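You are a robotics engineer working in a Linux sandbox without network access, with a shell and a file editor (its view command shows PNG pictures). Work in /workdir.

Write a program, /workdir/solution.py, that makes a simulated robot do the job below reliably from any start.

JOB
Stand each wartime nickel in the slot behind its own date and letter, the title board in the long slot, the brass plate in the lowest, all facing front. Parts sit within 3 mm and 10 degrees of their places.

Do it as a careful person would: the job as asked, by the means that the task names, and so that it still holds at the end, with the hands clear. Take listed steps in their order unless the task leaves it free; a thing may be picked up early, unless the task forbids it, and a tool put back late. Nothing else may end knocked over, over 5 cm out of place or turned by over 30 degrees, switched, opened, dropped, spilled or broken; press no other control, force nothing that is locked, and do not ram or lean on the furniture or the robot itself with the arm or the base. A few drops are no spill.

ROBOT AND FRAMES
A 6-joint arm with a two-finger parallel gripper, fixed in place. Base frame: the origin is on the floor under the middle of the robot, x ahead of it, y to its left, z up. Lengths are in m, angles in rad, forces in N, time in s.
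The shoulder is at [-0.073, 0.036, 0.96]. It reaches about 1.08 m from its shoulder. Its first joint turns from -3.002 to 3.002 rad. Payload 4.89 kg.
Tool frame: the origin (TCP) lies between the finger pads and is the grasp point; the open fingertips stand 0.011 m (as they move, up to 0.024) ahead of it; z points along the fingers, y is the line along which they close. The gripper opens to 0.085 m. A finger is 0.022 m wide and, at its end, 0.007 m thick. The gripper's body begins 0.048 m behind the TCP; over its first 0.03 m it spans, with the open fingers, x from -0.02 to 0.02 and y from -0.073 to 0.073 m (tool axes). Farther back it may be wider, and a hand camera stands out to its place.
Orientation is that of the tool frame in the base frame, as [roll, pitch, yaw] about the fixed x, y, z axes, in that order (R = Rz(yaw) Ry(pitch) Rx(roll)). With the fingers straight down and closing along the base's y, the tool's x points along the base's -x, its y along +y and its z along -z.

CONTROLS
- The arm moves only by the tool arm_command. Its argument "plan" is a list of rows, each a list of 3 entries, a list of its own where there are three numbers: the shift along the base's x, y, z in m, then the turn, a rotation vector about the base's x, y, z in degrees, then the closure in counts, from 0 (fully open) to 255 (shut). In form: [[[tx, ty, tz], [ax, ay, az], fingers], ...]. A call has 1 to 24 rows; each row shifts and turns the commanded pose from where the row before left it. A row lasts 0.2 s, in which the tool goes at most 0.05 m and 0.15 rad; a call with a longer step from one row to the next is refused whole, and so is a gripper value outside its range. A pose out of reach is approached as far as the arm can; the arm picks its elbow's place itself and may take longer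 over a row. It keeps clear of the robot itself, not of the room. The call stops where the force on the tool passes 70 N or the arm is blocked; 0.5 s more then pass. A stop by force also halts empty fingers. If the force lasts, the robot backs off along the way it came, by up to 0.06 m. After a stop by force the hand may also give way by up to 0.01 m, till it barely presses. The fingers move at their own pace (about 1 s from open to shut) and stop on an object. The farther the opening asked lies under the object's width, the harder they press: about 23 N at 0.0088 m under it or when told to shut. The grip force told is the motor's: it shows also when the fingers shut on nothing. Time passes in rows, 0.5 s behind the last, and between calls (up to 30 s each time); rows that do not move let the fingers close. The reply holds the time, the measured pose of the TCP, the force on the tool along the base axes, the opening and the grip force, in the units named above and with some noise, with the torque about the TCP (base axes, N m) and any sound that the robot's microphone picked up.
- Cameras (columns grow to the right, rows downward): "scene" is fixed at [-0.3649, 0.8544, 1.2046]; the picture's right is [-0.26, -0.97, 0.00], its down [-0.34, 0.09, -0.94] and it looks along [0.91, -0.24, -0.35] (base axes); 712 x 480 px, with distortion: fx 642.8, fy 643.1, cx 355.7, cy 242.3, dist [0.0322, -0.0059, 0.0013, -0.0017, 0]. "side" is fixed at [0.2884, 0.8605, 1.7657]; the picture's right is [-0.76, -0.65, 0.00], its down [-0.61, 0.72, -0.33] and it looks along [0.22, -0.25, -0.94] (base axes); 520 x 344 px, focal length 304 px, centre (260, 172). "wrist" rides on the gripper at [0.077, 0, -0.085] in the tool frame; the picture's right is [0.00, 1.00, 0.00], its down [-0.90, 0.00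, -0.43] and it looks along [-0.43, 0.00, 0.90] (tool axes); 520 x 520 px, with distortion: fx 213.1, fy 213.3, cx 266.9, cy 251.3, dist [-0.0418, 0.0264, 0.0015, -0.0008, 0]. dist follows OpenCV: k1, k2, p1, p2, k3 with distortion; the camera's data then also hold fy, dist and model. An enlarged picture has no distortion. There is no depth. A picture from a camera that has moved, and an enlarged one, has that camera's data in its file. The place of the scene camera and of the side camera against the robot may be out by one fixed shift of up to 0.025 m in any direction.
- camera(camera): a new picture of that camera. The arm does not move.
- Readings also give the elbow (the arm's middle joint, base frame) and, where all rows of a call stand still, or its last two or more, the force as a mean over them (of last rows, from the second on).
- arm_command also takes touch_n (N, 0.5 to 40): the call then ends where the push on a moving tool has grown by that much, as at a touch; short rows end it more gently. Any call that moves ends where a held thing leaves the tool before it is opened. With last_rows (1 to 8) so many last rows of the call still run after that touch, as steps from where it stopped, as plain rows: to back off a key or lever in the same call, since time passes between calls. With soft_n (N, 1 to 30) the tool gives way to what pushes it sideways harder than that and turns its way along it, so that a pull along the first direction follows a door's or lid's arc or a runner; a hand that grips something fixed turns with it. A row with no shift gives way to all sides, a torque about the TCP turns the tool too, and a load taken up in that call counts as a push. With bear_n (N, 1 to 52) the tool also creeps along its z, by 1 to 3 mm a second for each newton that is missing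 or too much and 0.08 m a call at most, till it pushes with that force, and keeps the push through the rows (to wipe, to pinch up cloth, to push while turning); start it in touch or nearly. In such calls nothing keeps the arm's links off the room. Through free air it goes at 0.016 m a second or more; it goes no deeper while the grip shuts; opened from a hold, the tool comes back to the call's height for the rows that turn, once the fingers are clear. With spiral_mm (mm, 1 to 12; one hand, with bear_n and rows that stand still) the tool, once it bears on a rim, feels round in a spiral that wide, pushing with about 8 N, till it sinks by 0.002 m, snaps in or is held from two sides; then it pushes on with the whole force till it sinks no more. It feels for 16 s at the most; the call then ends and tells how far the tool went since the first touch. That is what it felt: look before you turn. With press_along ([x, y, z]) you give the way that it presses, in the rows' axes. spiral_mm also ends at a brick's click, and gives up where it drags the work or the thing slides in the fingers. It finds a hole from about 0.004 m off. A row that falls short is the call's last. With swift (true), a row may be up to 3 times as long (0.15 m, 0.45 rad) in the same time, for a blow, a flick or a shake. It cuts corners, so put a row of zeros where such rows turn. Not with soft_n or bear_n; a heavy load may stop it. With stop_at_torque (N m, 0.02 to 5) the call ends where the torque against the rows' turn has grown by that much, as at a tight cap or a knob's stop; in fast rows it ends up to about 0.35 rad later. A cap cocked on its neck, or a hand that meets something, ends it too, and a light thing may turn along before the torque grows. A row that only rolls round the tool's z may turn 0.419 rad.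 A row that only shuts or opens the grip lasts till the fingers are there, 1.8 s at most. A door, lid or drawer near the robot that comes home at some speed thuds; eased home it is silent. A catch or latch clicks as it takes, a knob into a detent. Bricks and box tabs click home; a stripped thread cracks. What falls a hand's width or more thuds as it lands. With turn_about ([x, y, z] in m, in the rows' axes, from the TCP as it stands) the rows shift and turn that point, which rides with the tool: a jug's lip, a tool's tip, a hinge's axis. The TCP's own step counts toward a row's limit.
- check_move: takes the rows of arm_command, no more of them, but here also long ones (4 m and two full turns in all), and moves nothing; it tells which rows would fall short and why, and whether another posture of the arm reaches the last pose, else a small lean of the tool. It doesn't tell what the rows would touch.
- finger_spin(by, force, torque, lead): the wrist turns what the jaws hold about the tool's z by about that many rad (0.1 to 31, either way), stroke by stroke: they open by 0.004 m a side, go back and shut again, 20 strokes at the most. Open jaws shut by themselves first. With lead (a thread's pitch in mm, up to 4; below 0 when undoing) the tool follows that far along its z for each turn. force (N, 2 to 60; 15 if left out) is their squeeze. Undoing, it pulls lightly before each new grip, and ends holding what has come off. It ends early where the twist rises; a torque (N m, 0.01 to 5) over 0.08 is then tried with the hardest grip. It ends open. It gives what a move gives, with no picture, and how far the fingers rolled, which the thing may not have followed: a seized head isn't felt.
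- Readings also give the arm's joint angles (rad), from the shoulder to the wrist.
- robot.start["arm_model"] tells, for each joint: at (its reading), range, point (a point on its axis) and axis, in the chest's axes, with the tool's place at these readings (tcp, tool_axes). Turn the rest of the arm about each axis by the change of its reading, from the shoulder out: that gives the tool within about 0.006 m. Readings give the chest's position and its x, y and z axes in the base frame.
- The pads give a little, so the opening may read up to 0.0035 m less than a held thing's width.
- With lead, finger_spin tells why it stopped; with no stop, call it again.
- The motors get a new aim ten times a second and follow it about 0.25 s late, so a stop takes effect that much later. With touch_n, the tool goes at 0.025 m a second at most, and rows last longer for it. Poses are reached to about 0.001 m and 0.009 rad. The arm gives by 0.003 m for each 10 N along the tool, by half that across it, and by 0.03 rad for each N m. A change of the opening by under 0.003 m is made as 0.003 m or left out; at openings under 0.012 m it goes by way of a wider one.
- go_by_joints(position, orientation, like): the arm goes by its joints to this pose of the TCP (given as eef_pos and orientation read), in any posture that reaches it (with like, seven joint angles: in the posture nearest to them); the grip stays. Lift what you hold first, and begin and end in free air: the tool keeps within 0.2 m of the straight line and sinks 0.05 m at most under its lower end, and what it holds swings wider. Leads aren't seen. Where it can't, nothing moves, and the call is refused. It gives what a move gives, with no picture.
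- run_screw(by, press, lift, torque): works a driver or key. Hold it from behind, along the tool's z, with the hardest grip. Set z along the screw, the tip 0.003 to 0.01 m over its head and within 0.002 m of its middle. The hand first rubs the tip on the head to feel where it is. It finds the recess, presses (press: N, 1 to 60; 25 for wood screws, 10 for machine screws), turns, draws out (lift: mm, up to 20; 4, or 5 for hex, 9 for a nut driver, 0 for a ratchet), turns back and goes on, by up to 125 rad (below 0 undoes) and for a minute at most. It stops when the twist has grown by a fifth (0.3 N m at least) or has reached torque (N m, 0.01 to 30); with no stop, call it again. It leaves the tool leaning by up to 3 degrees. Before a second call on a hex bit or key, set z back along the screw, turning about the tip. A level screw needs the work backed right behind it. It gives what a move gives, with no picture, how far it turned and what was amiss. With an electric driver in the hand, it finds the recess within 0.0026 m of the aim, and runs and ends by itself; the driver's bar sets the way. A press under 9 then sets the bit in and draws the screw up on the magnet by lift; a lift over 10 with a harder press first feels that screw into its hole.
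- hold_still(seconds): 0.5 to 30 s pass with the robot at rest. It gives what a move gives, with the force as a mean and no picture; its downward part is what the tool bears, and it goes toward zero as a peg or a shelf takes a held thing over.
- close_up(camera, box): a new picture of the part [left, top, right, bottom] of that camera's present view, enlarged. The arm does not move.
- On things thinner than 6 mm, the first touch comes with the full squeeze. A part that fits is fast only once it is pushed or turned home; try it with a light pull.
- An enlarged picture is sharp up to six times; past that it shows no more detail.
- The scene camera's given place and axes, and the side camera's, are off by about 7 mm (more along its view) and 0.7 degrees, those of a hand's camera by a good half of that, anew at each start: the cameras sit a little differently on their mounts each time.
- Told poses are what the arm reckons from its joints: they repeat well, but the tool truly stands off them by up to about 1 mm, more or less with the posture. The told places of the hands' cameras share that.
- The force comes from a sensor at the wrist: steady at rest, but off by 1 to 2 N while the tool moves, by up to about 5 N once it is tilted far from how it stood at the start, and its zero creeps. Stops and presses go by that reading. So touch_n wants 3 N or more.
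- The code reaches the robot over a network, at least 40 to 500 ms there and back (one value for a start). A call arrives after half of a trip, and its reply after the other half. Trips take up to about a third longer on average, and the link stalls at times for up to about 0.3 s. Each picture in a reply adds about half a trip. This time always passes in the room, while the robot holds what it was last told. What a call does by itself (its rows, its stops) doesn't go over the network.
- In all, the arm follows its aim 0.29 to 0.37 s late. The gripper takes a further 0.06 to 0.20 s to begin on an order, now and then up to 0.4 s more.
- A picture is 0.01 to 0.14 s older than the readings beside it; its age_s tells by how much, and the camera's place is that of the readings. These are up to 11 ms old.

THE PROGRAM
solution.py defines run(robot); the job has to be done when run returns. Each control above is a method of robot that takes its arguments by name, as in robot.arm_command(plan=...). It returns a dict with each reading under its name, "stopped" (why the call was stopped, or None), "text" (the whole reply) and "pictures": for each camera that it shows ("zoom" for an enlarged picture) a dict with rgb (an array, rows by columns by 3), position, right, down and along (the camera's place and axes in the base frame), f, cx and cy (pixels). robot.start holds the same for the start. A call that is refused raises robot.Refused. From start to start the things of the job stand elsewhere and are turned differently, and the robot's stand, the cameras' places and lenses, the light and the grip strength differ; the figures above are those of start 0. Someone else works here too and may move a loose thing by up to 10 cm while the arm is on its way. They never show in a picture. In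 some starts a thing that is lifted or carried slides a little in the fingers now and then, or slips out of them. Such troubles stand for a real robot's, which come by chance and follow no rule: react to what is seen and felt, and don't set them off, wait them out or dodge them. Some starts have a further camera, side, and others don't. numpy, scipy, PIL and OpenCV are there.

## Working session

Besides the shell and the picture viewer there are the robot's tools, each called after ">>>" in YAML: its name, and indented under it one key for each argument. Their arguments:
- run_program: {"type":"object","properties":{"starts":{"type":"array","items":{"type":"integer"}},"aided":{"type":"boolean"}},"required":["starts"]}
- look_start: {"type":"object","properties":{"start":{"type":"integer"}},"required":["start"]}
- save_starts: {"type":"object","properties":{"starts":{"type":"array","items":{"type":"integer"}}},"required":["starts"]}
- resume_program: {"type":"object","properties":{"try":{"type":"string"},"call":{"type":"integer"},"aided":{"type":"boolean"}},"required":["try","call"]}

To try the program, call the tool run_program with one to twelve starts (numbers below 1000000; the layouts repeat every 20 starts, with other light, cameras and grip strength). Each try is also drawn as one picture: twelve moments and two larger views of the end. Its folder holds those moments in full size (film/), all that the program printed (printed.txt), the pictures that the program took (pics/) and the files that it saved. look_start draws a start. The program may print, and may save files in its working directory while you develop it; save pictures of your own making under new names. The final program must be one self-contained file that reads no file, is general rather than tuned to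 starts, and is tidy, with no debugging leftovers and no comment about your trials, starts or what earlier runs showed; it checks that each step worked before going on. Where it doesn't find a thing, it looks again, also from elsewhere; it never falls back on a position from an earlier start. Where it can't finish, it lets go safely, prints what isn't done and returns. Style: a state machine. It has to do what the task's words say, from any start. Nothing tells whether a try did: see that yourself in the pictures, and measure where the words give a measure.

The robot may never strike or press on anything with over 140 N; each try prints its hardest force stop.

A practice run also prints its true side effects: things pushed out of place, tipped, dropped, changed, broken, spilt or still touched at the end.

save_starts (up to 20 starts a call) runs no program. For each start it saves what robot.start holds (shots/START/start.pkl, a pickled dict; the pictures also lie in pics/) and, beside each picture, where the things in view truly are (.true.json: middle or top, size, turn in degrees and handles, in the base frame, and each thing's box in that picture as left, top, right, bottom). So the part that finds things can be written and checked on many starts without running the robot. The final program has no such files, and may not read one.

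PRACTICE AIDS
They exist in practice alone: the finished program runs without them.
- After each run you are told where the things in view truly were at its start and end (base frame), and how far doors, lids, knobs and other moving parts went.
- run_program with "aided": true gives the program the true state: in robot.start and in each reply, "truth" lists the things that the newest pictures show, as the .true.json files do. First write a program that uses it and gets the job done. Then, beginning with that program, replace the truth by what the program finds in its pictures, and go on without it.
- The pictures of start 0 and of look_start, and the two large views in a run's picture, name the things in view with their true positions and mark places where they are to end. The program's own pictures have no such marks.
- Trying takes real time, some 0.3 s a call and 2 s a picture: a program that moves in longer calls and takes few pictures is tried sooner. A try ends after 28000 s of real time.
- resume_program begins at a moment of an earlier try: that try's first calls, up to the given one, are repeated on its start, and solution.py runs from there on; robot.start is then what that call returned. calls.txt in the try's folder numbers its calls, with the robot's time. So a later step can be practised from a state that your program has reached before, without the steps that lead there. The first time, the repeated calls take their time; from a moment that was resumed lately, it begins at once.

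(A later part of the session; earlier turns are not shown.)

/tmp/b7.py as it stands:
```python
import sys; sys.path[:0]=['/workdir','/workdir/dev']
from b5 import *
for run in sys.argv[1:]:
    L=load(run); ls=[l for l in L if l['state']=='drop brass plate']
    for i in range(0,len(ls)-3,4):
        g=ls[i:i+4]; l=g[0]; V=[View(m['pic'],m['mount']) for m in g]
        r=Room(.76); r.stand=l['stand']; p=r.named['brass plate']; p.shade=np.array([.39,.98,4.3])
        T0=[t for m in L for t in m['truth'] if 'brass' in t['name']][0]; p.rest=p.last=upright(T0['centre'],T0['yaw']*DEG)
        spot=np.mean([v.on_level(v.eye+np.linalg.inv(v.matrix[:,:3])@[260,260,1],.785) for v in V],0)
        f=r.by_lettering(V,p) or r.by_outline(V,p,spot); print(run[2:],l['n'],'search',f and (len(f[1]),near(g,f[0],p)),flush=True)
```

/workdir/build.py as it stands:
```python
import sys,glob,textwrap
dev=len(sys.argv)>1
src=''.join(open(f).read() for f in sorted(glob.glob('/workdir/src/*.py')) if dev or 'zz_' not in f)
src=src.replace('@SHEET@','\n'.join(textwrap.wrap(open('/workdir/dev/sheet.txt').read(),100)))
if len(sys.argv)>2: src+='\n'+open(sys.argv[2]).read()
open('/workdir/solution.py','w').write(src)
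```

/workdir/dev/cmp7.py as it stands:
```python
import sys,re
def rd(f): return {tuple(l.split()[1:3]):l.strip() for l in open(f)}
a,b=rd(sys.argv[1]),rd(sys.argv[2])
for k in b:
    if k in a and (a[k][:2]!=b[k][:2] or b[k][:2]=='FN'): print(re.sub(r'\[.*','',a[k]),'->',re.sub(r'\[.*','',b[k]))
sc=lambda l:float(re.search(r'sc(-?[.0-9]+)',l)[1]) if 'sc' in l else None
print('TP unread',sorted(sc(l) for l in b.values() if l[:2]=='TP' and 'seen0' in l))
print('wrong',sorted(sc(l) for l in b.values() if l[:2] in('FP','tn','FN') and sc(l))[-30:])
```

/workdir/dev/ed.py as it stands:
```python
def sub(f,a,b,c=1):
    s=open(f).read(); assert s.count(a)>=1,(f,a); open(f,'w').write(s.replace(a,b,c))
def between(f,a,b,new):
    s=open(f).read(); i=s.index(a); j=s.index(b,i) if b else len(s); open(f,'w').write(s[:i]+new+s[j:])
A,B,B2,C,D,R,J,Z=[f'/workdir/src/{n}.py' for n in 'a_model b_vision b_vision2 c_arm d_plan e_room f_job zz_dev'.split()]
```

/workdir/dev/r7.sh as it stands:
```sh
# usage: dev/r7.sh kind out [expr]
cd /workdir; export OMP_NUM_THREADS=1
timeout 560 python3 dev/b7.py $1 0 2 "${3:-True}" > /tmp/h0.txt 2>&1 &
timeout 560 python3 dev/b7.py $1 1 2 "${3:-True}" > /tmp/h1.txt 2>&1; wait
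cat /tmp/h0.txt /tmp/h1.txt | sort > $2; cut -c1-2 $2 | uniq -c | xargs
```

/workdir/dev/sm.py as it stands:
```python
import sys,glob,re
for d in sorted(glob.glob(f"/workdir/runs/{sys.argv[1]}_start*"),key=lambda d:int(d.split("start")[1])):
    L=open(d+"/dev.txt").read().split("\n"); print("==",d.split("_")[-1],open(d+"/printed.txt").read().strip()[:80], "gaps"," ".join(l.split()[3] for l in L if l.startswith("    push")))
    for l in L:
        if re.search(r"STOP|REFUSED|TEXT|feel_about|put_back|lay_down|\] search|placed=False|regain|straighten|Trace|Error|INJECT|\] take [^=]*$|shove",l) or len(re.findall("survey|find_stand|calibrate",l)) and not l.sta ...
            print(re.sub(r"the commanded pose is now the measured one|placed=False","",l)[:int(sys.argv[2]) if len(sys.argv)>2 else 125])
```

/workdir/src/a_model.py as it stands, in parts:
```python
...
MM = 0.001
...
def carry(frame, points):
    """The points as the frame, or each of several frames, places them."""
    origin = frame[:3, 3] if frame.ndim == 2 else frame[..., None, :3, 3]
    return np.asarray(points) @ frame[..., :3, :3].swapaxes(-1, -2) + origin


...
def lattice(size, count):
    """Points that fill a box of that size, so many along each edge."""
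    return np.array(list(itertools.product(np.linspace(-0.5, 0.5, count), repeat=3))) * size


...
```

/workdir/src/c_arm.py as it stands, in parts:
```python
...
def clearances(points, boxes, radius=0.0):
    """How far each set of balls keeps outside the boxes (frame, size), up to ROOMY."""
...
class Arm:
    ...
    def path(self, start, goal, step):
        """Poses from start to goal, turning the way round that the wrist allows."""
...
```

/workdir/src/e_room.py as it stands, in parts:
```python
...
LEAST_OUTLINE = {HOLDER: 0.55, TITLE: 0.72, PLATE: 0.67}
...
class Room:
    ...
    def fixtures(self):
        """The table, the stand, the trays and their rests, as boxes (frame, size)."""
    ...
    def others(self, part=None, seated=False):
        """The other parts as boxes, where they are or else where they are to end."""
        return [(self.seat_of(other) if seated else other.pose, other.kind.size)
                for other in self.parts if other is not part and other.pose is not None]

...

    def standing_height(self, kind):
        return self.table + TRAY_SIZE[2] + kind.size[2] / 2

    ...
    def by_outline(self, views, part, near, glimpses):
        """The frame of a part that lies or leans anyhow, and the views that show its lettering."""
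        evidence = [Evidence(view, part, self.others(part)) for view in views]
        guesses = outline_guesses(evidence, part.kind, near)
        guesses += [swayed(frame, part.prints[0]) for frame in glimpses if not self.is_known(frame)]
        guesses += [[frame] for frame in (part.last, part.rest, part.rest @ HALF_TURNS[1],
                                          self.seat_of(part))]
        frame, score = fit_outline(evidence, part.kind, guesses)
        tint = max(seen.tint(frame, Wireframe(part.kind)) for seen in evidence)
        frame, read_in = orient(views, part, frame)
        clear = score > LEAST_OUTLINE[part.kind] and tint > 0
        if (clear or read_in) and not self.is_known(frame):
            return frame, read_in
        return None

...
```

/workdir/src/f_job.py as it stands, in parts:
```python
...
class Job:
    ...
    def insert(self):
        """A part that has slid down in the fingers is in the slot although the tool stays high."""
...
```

```bash
cd /workdir && cat > /tmp/e.py <<'EOF'
import sys; sys.path.insert(0,'dev')
from ed import *
sub(R,'''        clear = score > LEAST_OUTLINE[part.kind] and tint > 0
''','''        least = LEAST_OUTLINE[part.kind] * (0.75 if self.is_wedged(part, frame) else 1)
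        clear = score > least and tint > 0
''')
sub(R,'''    def standing_height(self, kind):''','''    def is_wedged(self, part, frame):
        """Whether the part would rest against others there, which then blur its outline."""
        points = carry(frame, lattice(part.kind.size, 5))
        return (abs(clearances(points, self.others(part))) < 2.5 * MM
                and clearances(points, self.fixtures()) > -4 * MM)

    def standing_height(self, kind):''')
EOF
python3 /tmp/e.py; python3 build.py; bash dev/r7.sh h /tmp/h_4.txt; python3 dev/cmp7.py /tmp/h_3.txt /tmp/h_4.txt
```

```text
1 FN 71 TP 80 tn
FN 18_66 338 off59 err24 seen0 sc0.38  -> FN 18_66 338 off59 err24 seen0 sc0.38 
TP unread [0.59, 0.59, 0.6, 0.63, 0.65, 0.66, 0.69, 0.7, 0.71, 0.72, 0.72, 0.72, 0.73, 0.73, 0.73, 0.74, 0.74, 0.76, 0.76]
wrong [0.46, 0.46, 0.47, 0.47, 0.47, 0.48, 0.48, 0.48, 0.48, 0.49, 0.5, 0.5, 0.5, 0.5, 0.51, 0.52, 0.52, 0.52, 0.52, 0.52, 0.52, 0.52, 0.53, 0.53, 0.53, 0.53, 0.53, 0.53, 0.54, 0.54]
```

```bash
cd /workdir && bash dev/r7.sh t /tmp/t_4.txt; python3 dev/cmp7.py /tmp/t_3.txt /tmp/t_4.txt | cut -c1-300
```

```text
5 FN 1 FP 86 TP 85 tn
FN 18_60 418 off9 err6 seen0 sc0.35  3.9 -> FN 18_60 418 off9 err6 seen0 sc0.35  3.9
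FN 18_64 492 off8 err122 seen0 sc0.39  3.8 -> FN 18_64 492 off8 err122 seen0 sc0.39  3.8
FN 18_64 546 off85 err120 seen0 sc0.41  3.8 -> FN 18_64 546 off85 err120 seen0 sc0.41  3.8
FN 18_70 546 off47 err131 seen0 sc0.30  3.8 -> FN 18_70 546 off47 err131 seen0 sc0.30  3.8
FN 18_70 554 off89 err138 seen0 sc0.36  3.8 -> FN 18_70 554 off89 err138 seen0 sc0.36  3.8
FN 18_71 368 off29 err14 seen0 sc0.57  4.2 -> FP 18_71 368 off29 err14 seen0 sc0.57  4.2
TP unread [0.77, 0.77, 0.8, 0.87, 0.89, 0.91, 0.92, 0.93, 0.93, 0.94, 0.94, 0.94, 0.94, 0.95, 0.95, 0.96, 0.96, 0.96, 0.97, 0.97, 0.98, 0.98, 0.98, 0.98, 0.99, 0.99, 0.99, 0.99, 0.99, 1.0, 1.0, 1.0, 1.0, 1.0, 1.0, 1.0, 1.0, 1.0, 1.01, 1.01, 1.01, 1.01, 1.02, 1.02, 1.02, 1.04]
wrong [0.45, 0.45, 0.46, 0.46, 0.47, 0.47, 0.49, 0.5, 0.51, 0.51, 0.53, 0.54, 0.54, 0.56, 0.57, 0.59, 0.6, 0.61, 0.61, 0.62, 0.62, 0.65, 0.66, 0.66, 0.67, 0.67, 0.68, 0.7, 0.7, 0.7]
```

```bash
cd /workdir && bash dev/r7.sh b /tmp/b_4.txt; python3 dev/cmp7.py /tmp/b_3.txt /tmp/b_4.txt | cut -c1-300; python3 dev/sm.py 033 200 | cut -c1-150 | grep -E "==|feel_about|put_back|STOP|c[0-9][0-9]\.[0-9]\] search" | grep -v "left the tool"
```

```text
15 FN 2 FP 54 TP 172 tn
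FN 12_5 751 off15 err2 seen0 sc0.59  4.3 -> FN 12_5 751 off15 err2 seen0 sc0.59  4.3
FN 18_60 1008 off66 err15 seen0 sc0.39  4.4 -> FN 18_60 1008 off66 err15 seen0 sc0.39  4.4
FN 18_60 1080 off17 err9 seen0 sc0.51  4.4 -> FN 18_60 1080 off17 err9 seen0 sc0.51  4.4
FN 18_60 514 off87 err96 seen0 sc0.41  4.4 -> FN 18_60 514 off87 err96 seen0 sc0.41  4.4
FN 18_60 539 off65 err104 seen0 sc0.39  4.4 -> FN 18_60 539 off65 err104 seen0 sc0.39  4.4
FN 18_60 550 off18 err8 seen0 sc0.49  4.4 -> FN 18_60 550 off18 err8 seen0 sc0.49  4.4
FN 18_60 576 off75 err17 seen0 sc0.40  4.4 -> FN 18_60 576 off75 err17 seen0 sc0.40  4.4
FN 18_60 751 off76 err97 seen0 sc0.41  4.4 -> FN 18_60 751 off76 err97 seen0 sc0.41  4.4
FN 18_60 778 off77 err104 seen0 sc0.43  4.4 -> FN 18_60 778 off77 err104 seen0 sc0.43  4.4
FN 18_60 848 off9 err7 seen0 sc0.51  4.4 -> FN 18_60 848 off9 err7 seen0 sc0.51  4.4
FN 18_60 984 off62 err108 seen0 sc0.40  4.4 -> FN 18_60 984 off62 err108 seen0 sc0.40  4.4
FN 18_61 374 off8 err75 seen0 sc0.59  4.5 -> FN 18_61 374 off8 err75 seen0 sc0.59  4.5
FN 18_70 1034 off34 err21 seen0 sc0.33  4.3 -> FN 18_70 1034 off34 err21 seen0 sc0.33  4.3
FN 18_70 1060 off59 err1 seen0 sc0.46  4.3 -> FN 18_70 1060 off59 err1 seen0 sc0.46  4.3
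TP 18_70 1114 off5 err1 seen0 sc0.64  4.3 -> FN 18_70 1114 off5 err1 seen0 sc0.64  4.3
FP 16_36 451 off596 err600 seen0 sc0.60  4.4 -> tn 16_36 451 off596 err600 seen0 sc0.60  4.4
FP 16_36 512 off602 err651 seen0 sc0.61  4.4 -> tn 16_36 512 off602 err651 seen0 sc0.61  4.4
FP 16_36 678 off687 err666 seen0 sc0.65  4.4 -> tn 16_36 678 off687 err666 seen0 sc0.65  4.4
FP 16_36 688 off571 err644 seen0 sc0.63  4.4 -> tn 16_36 688 off571 err644 seen0 sc0.63  4.4
FP 16_36 741 off657 err642 seen0 sc0.66  4.4 -> tn 16_36 741 off657 err642 seen0 sc0.66  4.4
FP 16_36 858 off528 err603 seen0 sc0.64  4.4 -> tn 16_36 858 off528 err603 seen0 sc0.64  4.4
TP unread [0.68, 0.75, 0.81, 0.83, 0.84, 0.84, 0.86, 0.87, 0.92]
wrong [0.54, 0.54, 0.54, 0.54, 0.55, 0.55, 0.55, 0.55, 0.55, 0.56, 0.56, 0.56, 0.56, 0.57, 0.57, 0.57, 0.57, 0.57, 0.57, 0.58, 0.59, 0.59, 0.6, 0.61, 0.63, 0.64, 0.64, 0.65, 0.66, 0.7]
== start434 All parts stand in their slots. gaps 6.5 6.3 15.4 6.3 -0.3 -0.6 -0.3 -0.2 0.5 -1.3 0.1 -1.1 -0.6 -0.2 0.2 0.1
[56-67 t148 c0.1] feel_about 1945 D 
== start442 All parts stand in their slots. gaps 5.1 -0.3 -0.1 0.2 4.4 -0.8 3.0 -0.3 -0.2 0.1 6.5 6.8 7.7 6.3 7.7 7.5 7.3 6.7 7.6 7.9 7.7 6.5 7.5 7.3 
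[449-548 t1174 c0.6] feel_about 1944 S 
[548-555 t1197 c0.0] put_back 1944 S 
[587-692 t1476 c0.6] feel_about 1944 S 
[692-700 t1502 c0.0] put_back 1944 S 
[788-797 t1755 c0.1] feel_about title board 
== start443 Not done: 1944 P, 1944 S gaps 0.2 -0.9 0.7 0.1 0.7 -1.3 0.6 0.7 0.8 -0.1 0.8 -1.0
[425-618 t1412 c48.9] search 1944 S 
[618-795 t1798 c40.1] search 1944 S 
[795-991 t2227 c40.8] search 1944 S 
== start444 Not done: 1943 P gaps -0.0 0.1 -0.6 -0.2 -0.4 -0.1 -0.6 -0.5 -0.3 -0.7 0.4 0.0
[213-434 t920 c52.1] search 1943 P 
[434-655 t1420 c54.1] search 1943 P 
[655-895 t1960 c50.6] search 1943 P 
== start445 Not done: 1944 P gaps -0.0 -0.1 0.0 -0.3 -0.6 -0.4 -0.7 -0.6 0.7 -0.6 -1.7 -0.2
[278-510 t1143 c56.7] search 1944 P 
[510-733 t1661 c56.1] search 1944 P 
[733-971 t2240 c47.4] search 1944 P 
== start446 All parts stand in their slots. gaps 11.6 11.6 13.4 12.2 3.8 -0.0 3.3 0.4 3.5 -0.4 -0.4 10.7 10.9 12.7 3.6 0.4 0.5 0.4 6.4 7.4 15.8 -2.3 0
[76-95 t215 c0.1] feel_about 1945 P 
[547-561 t1314 c0.1] feel_about 1943 S 
[684-694 t1622 c0.1] feel_about title board 
== start447 Not done: 1942 P gaps 6.3 5.9 4.2 6.6 7.0 15.9 6.6 -0.5 5.9 -0.6 -0.2 -0.6 3.3 -0.1 0.5 -0.7
[143-365 t889 c52.3] search 1942 P 
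[365-595 t1492 c57.1] search 1942 P 
[595-821 t2074 c45.5] search 1942 P 
[859-870 t2190 c0.1] feel_about 1942 S 
== start448 All parts stand in their slots. gaps 9.9 9.5 10.5 10.0 9.2 7.8 9.3 10.1 10.1 8.4 9.7 9.3 10.0 7.6 9.9 9.9 10.0 8.2 10.0 7.8 9.1 9.1 7.2 9.
[95-187 t425 c0.7] feel_about 1945 D 
[187-195 t449 c0.0] put_back 1945 D 
[237-314 t711 c0.6] feel_about 1945 D 
[314-322 t735 c0.0] put_back 1945 D 
[366-447 t997 c0.5] feel_about 1945 D 
[447-456 t1024 c0.0] put_back 1945 D 
[645-688 t1540 c10.6] search 1943 P 
[757-792 t1772 c10.0] search 1943 S 
== start449 Not done: 1942 S, 1944 S gaps -0.3 -0.1 0.0 -0.5 0.9 -0.5 -0.2 -0.5 -0.2 1.3 -0.5
[178-416 t913 c57.1] search 1942 S 
[416-659 t1471 c63.8] search 1942 S 
[659-876 t1977 c47.9] search 1942 S 
[889-941 t2124 c12.8] search 1943 P 
[1117-1290 t2893 c48.7] search 1944 S 
[1290-1471 t3309 c40.1] search 1944 S 
[1471-1672 t3795 c43.8] search 1944 S 
== start450 All parts stand in their slots. gaps 0.4 0.1 0.4 -1.4 -1.1 0.1 0.4 -1.3 0.4 -0.5 5.6 3.2 3.1 18.9 0.9 -2.0
[174-265 t600 c19.3] search 1942 S 
[704-714 t1686 c0.1] feel_about title board 
== start451 All parts stand in their slots. gaps 0.2 -0.6 1.3 -1.3 8.2 8.5 9.4 7.6 9.4 9.9 8.9 8.9 9.9 9.4 10.0 7.4 8.3 9.8 8.2 10.1 10.3 9.7 9.5 8.0 
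[177-283 t674 c22.7] search 1942 S 
[315-406 t913 c0.5] feel_about 1942 S 
[406-414 t936 c0.0] put_back 1942 S 
[798-1008 t2232 c44.1] search 1944 S 
[1008-1233 t2748 c49.1] search 1944 S 
[1302-1313 t2928 c0.1] feel_about 1944 S 
[1351-1363 t3034 c0.1] feel_about title board 
== start452 All parts stand in their slots. gaps 3.8 6.2 6.1 7.8 -1.2 0.7 -0.6 -0.5 -0.4 -0.3 -0.5 -0.1 -0.7 7.3 6.9 9.6 7.2 9.4 6.9 6.9 8.4 9.1 9.2 9
[132-143 t337 c0.1] feel_about 1945 P 
[589-690 t1519 c0.7] feel_about 1944 D 
[690-698 t1542 c0.0] put_back 1944 D 
[734-830 t1809 c0.5] feel_about 1944 D 
[830-838 t1833 c0.0] put_back 1944 D 
[881-969 t2093 c0.5] feel_about 1944 D 
[969-977 t2117 c0.0] put_back 1944 D 
[1017-1032 t2244 c0.1] feel_about 1944 D 
[1117-1131 t2450 c0.1] feel_about title board 
```

```bash
cd /workdir && grep -n "is_wedged" -r src && wc -l src/*.py solution.py
```

```text
src/e_room.py:104:    def is_wedged(self, part, frame):
src/e_room.py:245:        least = LEAST_OUTLINE[part.kind] * (0.75 if self.is_wedged(part, frame) else 1)
   231 src/a_model.py
   254 src/b_vision.py
   220 src/b_vision2.py
   258 src/c_arm.py
   159 src/d_plan.py
   256 src/e_room.py
   534 src/f_job.py
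    69 src/zz_dev.py
  1958 solution.py
  3939 total
```

```bash
cd /workdir && cat src/e_room.py
```

```text
# ---------------------------------------------------------------- the room as known

# How far a thing may be off its expected frame, along and about its own axes.
LOOSE = np.array([50 * MM, 50 * MM, 30 * MM, 0.5 * DEG, 0.5 * DEG, 10 * DEG])
ON_TABLE = np.array([50 * MM, 50 * MM, 0.7 * MM, 0.15 * DEG, 0.15 * DEG, 10 * DEG])
STANDING = np.array([20 * MM, 20 * MM, 0.25 * MM, 1 * DEG, 0.2 * DEG, 10 * DEG])
IN_SLOT = np.array([20 * MM, 0.3 * MM, 20 * MM, 1 * DEG, 10 * DEG, 0.5 * DEG])
ASLANT = np.array([20 * MM, 3 * MM, 20 * MM, 5 * DEG, 10 * DEG, 0.5 * DEG])
FREE = np.array([20 * MM, 20 * MM, 20 * MM, 15 * DEG, 15 * DEG, 15 * DEG])
LEANS = np.array([0, -8, 8, -3.5, 3.5]) * DEG
LEAST_OUTLINE = {HOLDER: 0.55, TITLE: 0.72, PLATE: 0.67}
SEATED = np.array([2.4, 2.4, 3.2]) * MM
LEANING = np.array([3, 10, 4]) * MM


class Room:
    """Where the table, the stand and the parts are, as far as the pictures have shown."""

    def __init__(self, table):
        self.table = table
        self.stand = None
        self.labels = [label_print(k, None) for k in range(len(LABELS))]
        self.parts = [Part(date, HOLDER, holder_prints(date)) for date in DATES]
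        self.parts += [Part("title board", TITLE, TITLE_PRINTS, LONG_SLOT),
                       Part("brass plate", PLATE, PLATE_PRINTS, LOWEST_SLOT)]
        self.named = {part.name: part for part in self.parts}

    def fixtures(self):
        """The table, the stand, the trays and their rests, as boxes (frame, size)."""
        boxes = [(pose([0, 0, self.table - 0.05]), np.array([4, 4, 0.1]))]
        for front, top in STEPS if self.stand is not None else []:
            depth = STAND_SIZE[1] / 2 - front
            boxes.append((self.stand @ pose([0, front + depth / 2, top / 2]),
                          np.array([STAND_SIZE[0], depth, top])))
        for part in self.parts:
            if part.rest is not None:
                (width, thickness, height), rise = part.kind.size, part.kind.rest_height
                boxes.append((part.rest @ pose(UP * (rise - height) / 2),
                              np.array([width + 14 * MM, thickness + 10 * MM, rise])))
                if part.kind is not HOLDER:
                    boxes.append((self.tray_of(part), TRAY_SIZE))
        return boxes

    @staticmethod
    def tray_of(part):
        return part.rest @ pose(-BACK_REST - UP * (part.kind.size[2] + TRAY_SIZE[2]) / 2)

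    def others(self, part=None, seated=False):
        """The other parts as boxes, where they are or else where they are to end."""
        return [(self.seat_of(other) if seated else other.pose, other.kind.size)
                for other in self.parts if other is not part and other.pose is not None]

    def covered(self, part, frame, others):
        """Whether another part is in the way of this one at that frame or just above."""
        points = carry(frame, lattice(part.kind.size, 9))
        points = np.vstack([points + UP * rise * MM for rise in (0, 13, 30)])
        return clearances(points, others) < -2 * MM

    def seat_of(self, part):
        return self.stand @ part.seat

    def in_stand(self, frame):
        inside = np.abs(carry(inverse(self.stand), frame[:3, 3])[:2]) < STAND_SIZE[:2] / 2
        return inside.all() and is_upright(frame)

    def stopovers(self, part, others, near):
        """Frames at which to set a part down for a new grasp.

        It may stand in a free slot, stand on a tray behind an empty rest, or lie on that rest.
        """
        def nearest_free(frames, count):
            free = [frame for frame in frames if not self.covered(part, frame, others)]
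            return sorted(free, key=lambda frame: np.linalg.norm(frame[:3, 3] - near))[:count]
        _, thickness, height = part.kind.size
        seats = [self.seat_of(other) for other in self.parts if other.kind is part.kind]
        frames = [seat @ pose(UP * (part.kind.height(spin) - height) / 2) @ spin @ flip
                  for seat in [self.seat_of(part)] + nearest_free(seats, 1)
                  for spin in QUARTER_TURNS for flip in HALF_TURNS]
        rests = [other.rest @ pose(-UP * HOLDER.size[2] / 2) for other in self.parts
                 if other.kind is HOLDER and other.moved]
        behind = [rest @ pose([0, 33 * MM, height / 2]) for rest in rests if part.kind is not TITLE]
        frames += [frame @ flip for frame in nearest_free(behind, 2) for flip in HALF_TURNS]
        face_down = (part.last if part.pose is None else part.pose)[2, 1] > 0.5
        lying = shifted(turn([math.pi * (face_down - 0.5), 0, 0]),
                        UP * (HOLDER.rest_height + thickness / 2))
        return frames + [frame @ turn([0, eighth * 45 * DEG, 0])
                         for frame in nearest_free([rest @ lying for rest in rests], 2)
                         for eighth in range(8)]

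    def landing_spots(self, part, phase):
        """Spots ever farther from the way between a part's rest and where it was last."""
        way = np.linspace(part.last[:3, 3], part.rest[:3, 3], 5)[[0, 4, 2, 1, 3]] * [1, 1, 0]
        spots = [way[0]]
        for radius, turns, point in itertools.product((0, 0.125, 0.24), range(12), way):
            spot = point + radius * heading(phase + turns * 150 * DEG)
            if np.linalg.norm(spots - spot, axis=1).min() > (0.115 if radius else 0.07):
                spots.append(spot)
        return np.array(spots) + UP * (self.table + 0.025)

    def is_known(self, frame):
        return any(distance(frame, other) < 5 * MM for other, _ in self.others())

    def is_wedged(self, part, frame):
        """Whether the part would rest against others there, which then blur its outline."""
        points = carry(frame, lattice(part.kind.size, 5))
        return (abs(clearances(points, self.others(part))) < 2.5 * MM
                and clearances(points, self.fixtures()) > -4 * MM)

    def standing_height(self, kind):
        return self.table + TRAY_SIZE[2] + kind.size[2] / 2

    def spot_stand(self, view, level, spread, likely=()):
        """The stand's frame and sightings in a view, wherever it is; or None."""
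        guesses = stand_guesses(view, level, False) + stand_guesses(view, level, True)
        found = [track([view], guess, self.labels, spread, 8 * MM, 4)
                 for guess in (*likely, *(frame for _, frame in guesses))]
        return max(filter(None, found), key=lambda fit: len(fit[1]), default=None)

    def note_stand(self, view, anywhere):
        """Updates the stand's frame, and that of the parts in it. Tells whether it was seen."""
        prior = shifted(self.stand, UP * (self.table - self.stand[2, 3]))
        found = (track([view], prior, self.labels, ON_TABLE, 5 * MM, 3)
                 or anywhere and self.spot_stand(view, self.table, ON_TABLE))
        if not found or not self.labels_agree(view, *found):
            return False
        self.stand = found[0]
        for part in self.parts:
            if part.berth is not None:
                part.pose = self.stand @ part.berth
        return True

    def labels_agree(self, view, frame, sightings):
        """Whether the labels read as they should; a fit that is one slot off does not."""
        return np.mean([DATES[date_scores(view, frame, s.lettering).argmax()] == s.lettering.date
                        for s in sightings]) > 0.6

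    def note_rest(self, part, frame):
        """Notes a part that stands on its tray. A tray that has moved takes its rests along."""
        half = UP * part.kind.size[2] / 2
        rest = upright(carry(frame, -half) + half, bearing(frame[:, 0]))
        if part.kind is not HOLDER and part.rest is not None and distance(part.rest, rest) > 4 * MM:
            tray = [(self.tray_of(part), TRAY_SIZE + UP)]
            for other in self.parts:
                if other.moved and clearances(other.rest[None, :3, 3], tray) < 0:
                    other.rest = rest @ inverse(part.rest) @ other.rest
        part.pose, part.rest = frame, rest

    def note_resting(self, view, part):
        """Tells whether the view shows the part in its rest, where it may lean."""
        rest = shifted(part.rest, UP * (self.standing_height(part.kind) - part.rest[2, 3]))
        for lean in LEANS:
            found = track([view], leaning(rest, part.kind, lean), part.prints, STANDING, 6 * MM)
            if found and (part.kind is not HOLDER or read_holder(view, found[0]) == part.name):
                self.note_rest(part, found[0])
                return True
        return False

    def note_standing(self, view):
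        """Notes each missing part that stands on a tray in this view."""
        wanted = {part.name: part for part in self.parts if part.pose is None and not part.moved}
        searches = [(HOLDER, holder_prints(None), None)] if set(wanted) & set(DATES) else []
        searches += [(p.kind, p.prints, p) for p in wanted.values() if p.kind is not HOLDER]
        for kind, prints, known in searches:
            for guess in standing_guesses(view, prints[0], self.standing_height(kind)):
                found = not self.is_known(guess) and track([view], guess, prints, STANDING, 6 * MM,
                                                           min(len(prints), 2))
                part = found and (known or wanted.get(read_holder(view, found[0])))
                if part:
                    self.note_rest(part, found[0])
                    part.shade = shade_of(view, part.pose, kind)

    def identify(self, part, frame, views):
        """The holder at that frame, by its date. If it is another one, this one is missing."""
        view = max(views, key=lambda view: view.facing(frame @ FACE))
        other = self.named.get(read_holder(view, frame), part)
        if other is not part:
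            part.mislay()
            part.searches = 0
            if other.pose is not None and not other.placed and distance(frame, other.pose) > 0.03:
                part.last = other.pose
            other.mislay()
        return other

    def note_part(self, part, frame, views):
        """Notes and gives the part at that frame. The views are those that show its lettering."""
        if part.kind is HOLDER and views:
            part = self.identify(part, frame, views)
        error = inverse(self.seat_of(part)) @ frame
        part.pose, part.moved, part.searches = frame, True, 0
        part.read = part.read or bool(views)
        part.placed = ((np.abs(error[:3, 3] + UP * MM) < SEATED).all()
                       and angle_between(error, np.eye(4)) < 7 * DEG
                       and (part.kind is PLATE or bool(views)))
        part.leans = (not part.placed and part.kind is not PLATE and bool(views)
                      and (np.abs(error[:3, 3]) < LEANING).all() and error[0, 0] > math.cos(3 * DEG)
                      and error[2, 2] > 0)
        if part.placed:
            part.berth, part.pose = part.seat, self.seat_of(part)
        return part

    def note_slotted(self, views, part):
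        """The part that the views show in the slot into which this one was put; or None."""
        for lean in LEANS:
            frame = leaning(self.stand @ part.berth, part.kind, lean)
            fits = [track(views, frame @ spin, part.marks, ASLANT if views[1:] else IN_SLOT, 8 * MM)
                    for spin in part.kind.spins]
            if any(fits):
                break
        frame, sightings = max(filter(None, fits), key=lambda fit: len(reading(fit[1])),
                               default=(None, []))
        if not reading(sightings):
            if len(sightings) < 2:
                return None
            if not part.read and max(view.facing(frame @ FACE) for view in views) > 0.43:
                frame = frame @ HALF_TURNS[1]
        part = self.note_part(part, frame, reading(sightings))
        part.berth = inverse(self.stand) @ part.pose
        return part

    def by_lettering(self, views, part, glimpses):
        """The frame of a part that is about upright, from its lettering in two views or more."""
        for view, guesses in zip(views, glimpses):
            for guess in (part.rest, self.seat_of(part), *guesses):
                if self.is_known(guess):
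                    continue
                found = track([view], guess, part.prints, FREE, 10 * MM)
                found = found and track(views, found[0], part.prints, FREE, 6 * MM)
                read_in = set(reading(found[1])) if found and not self.is_known(found[0]) else ()
                if len(read_in) > 1 and (part.kind is not HOLDER
                                         or any(read_holder(seen, found[0]) for seen in read_in)):
                    return found[0], reading(found[1])
        return None

    def by_outline(self, views, part, near, glimpses):
        """The frame of a part that lies or leans anyhow, and the views that show its lettering."""
        evidence = [Evidence(view, part, self.others(part)) for view in views]
        guesses = outline_guesses(evidence, part.kind, near)
        guesses += [swayed(frame, part.prints[0]) for frame in glimpses if not self.is_known(frame)]
        guesses += [[frame] for frame in (part.last, part.rest, part.rest @ HALF_TURNS[1],
                                          self.seat_of(part))]
        frame, score = fit_outline(evidence, part.kind, guesses)
        tint = max(seen.tint(frame, Wireframe(part.kind)) for seen in evidence)
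        frame, read_in = orient(views, part, frame)
        least = LEAST_OUTLINE[part.kind] * (0.75 if self.is_wedged(part, frame) else 1)
        clear = score > least and tint > 0
        if (clear or read_in) and not self.is_known(frame):
            return frame, read_in
        return None

    def spot_part(self, views, part, near):
        """The part's frame near that point and the views that show its lettering; or None."""
        glimpses = [standing_guesses(view, part.prints[0], self.standing_height(part.kind))
                    for view in views]
        return (self.by_lettering(views, part, glimpses)
                or self.by_outline(views, part, near, sum(glimpses, [])))
```

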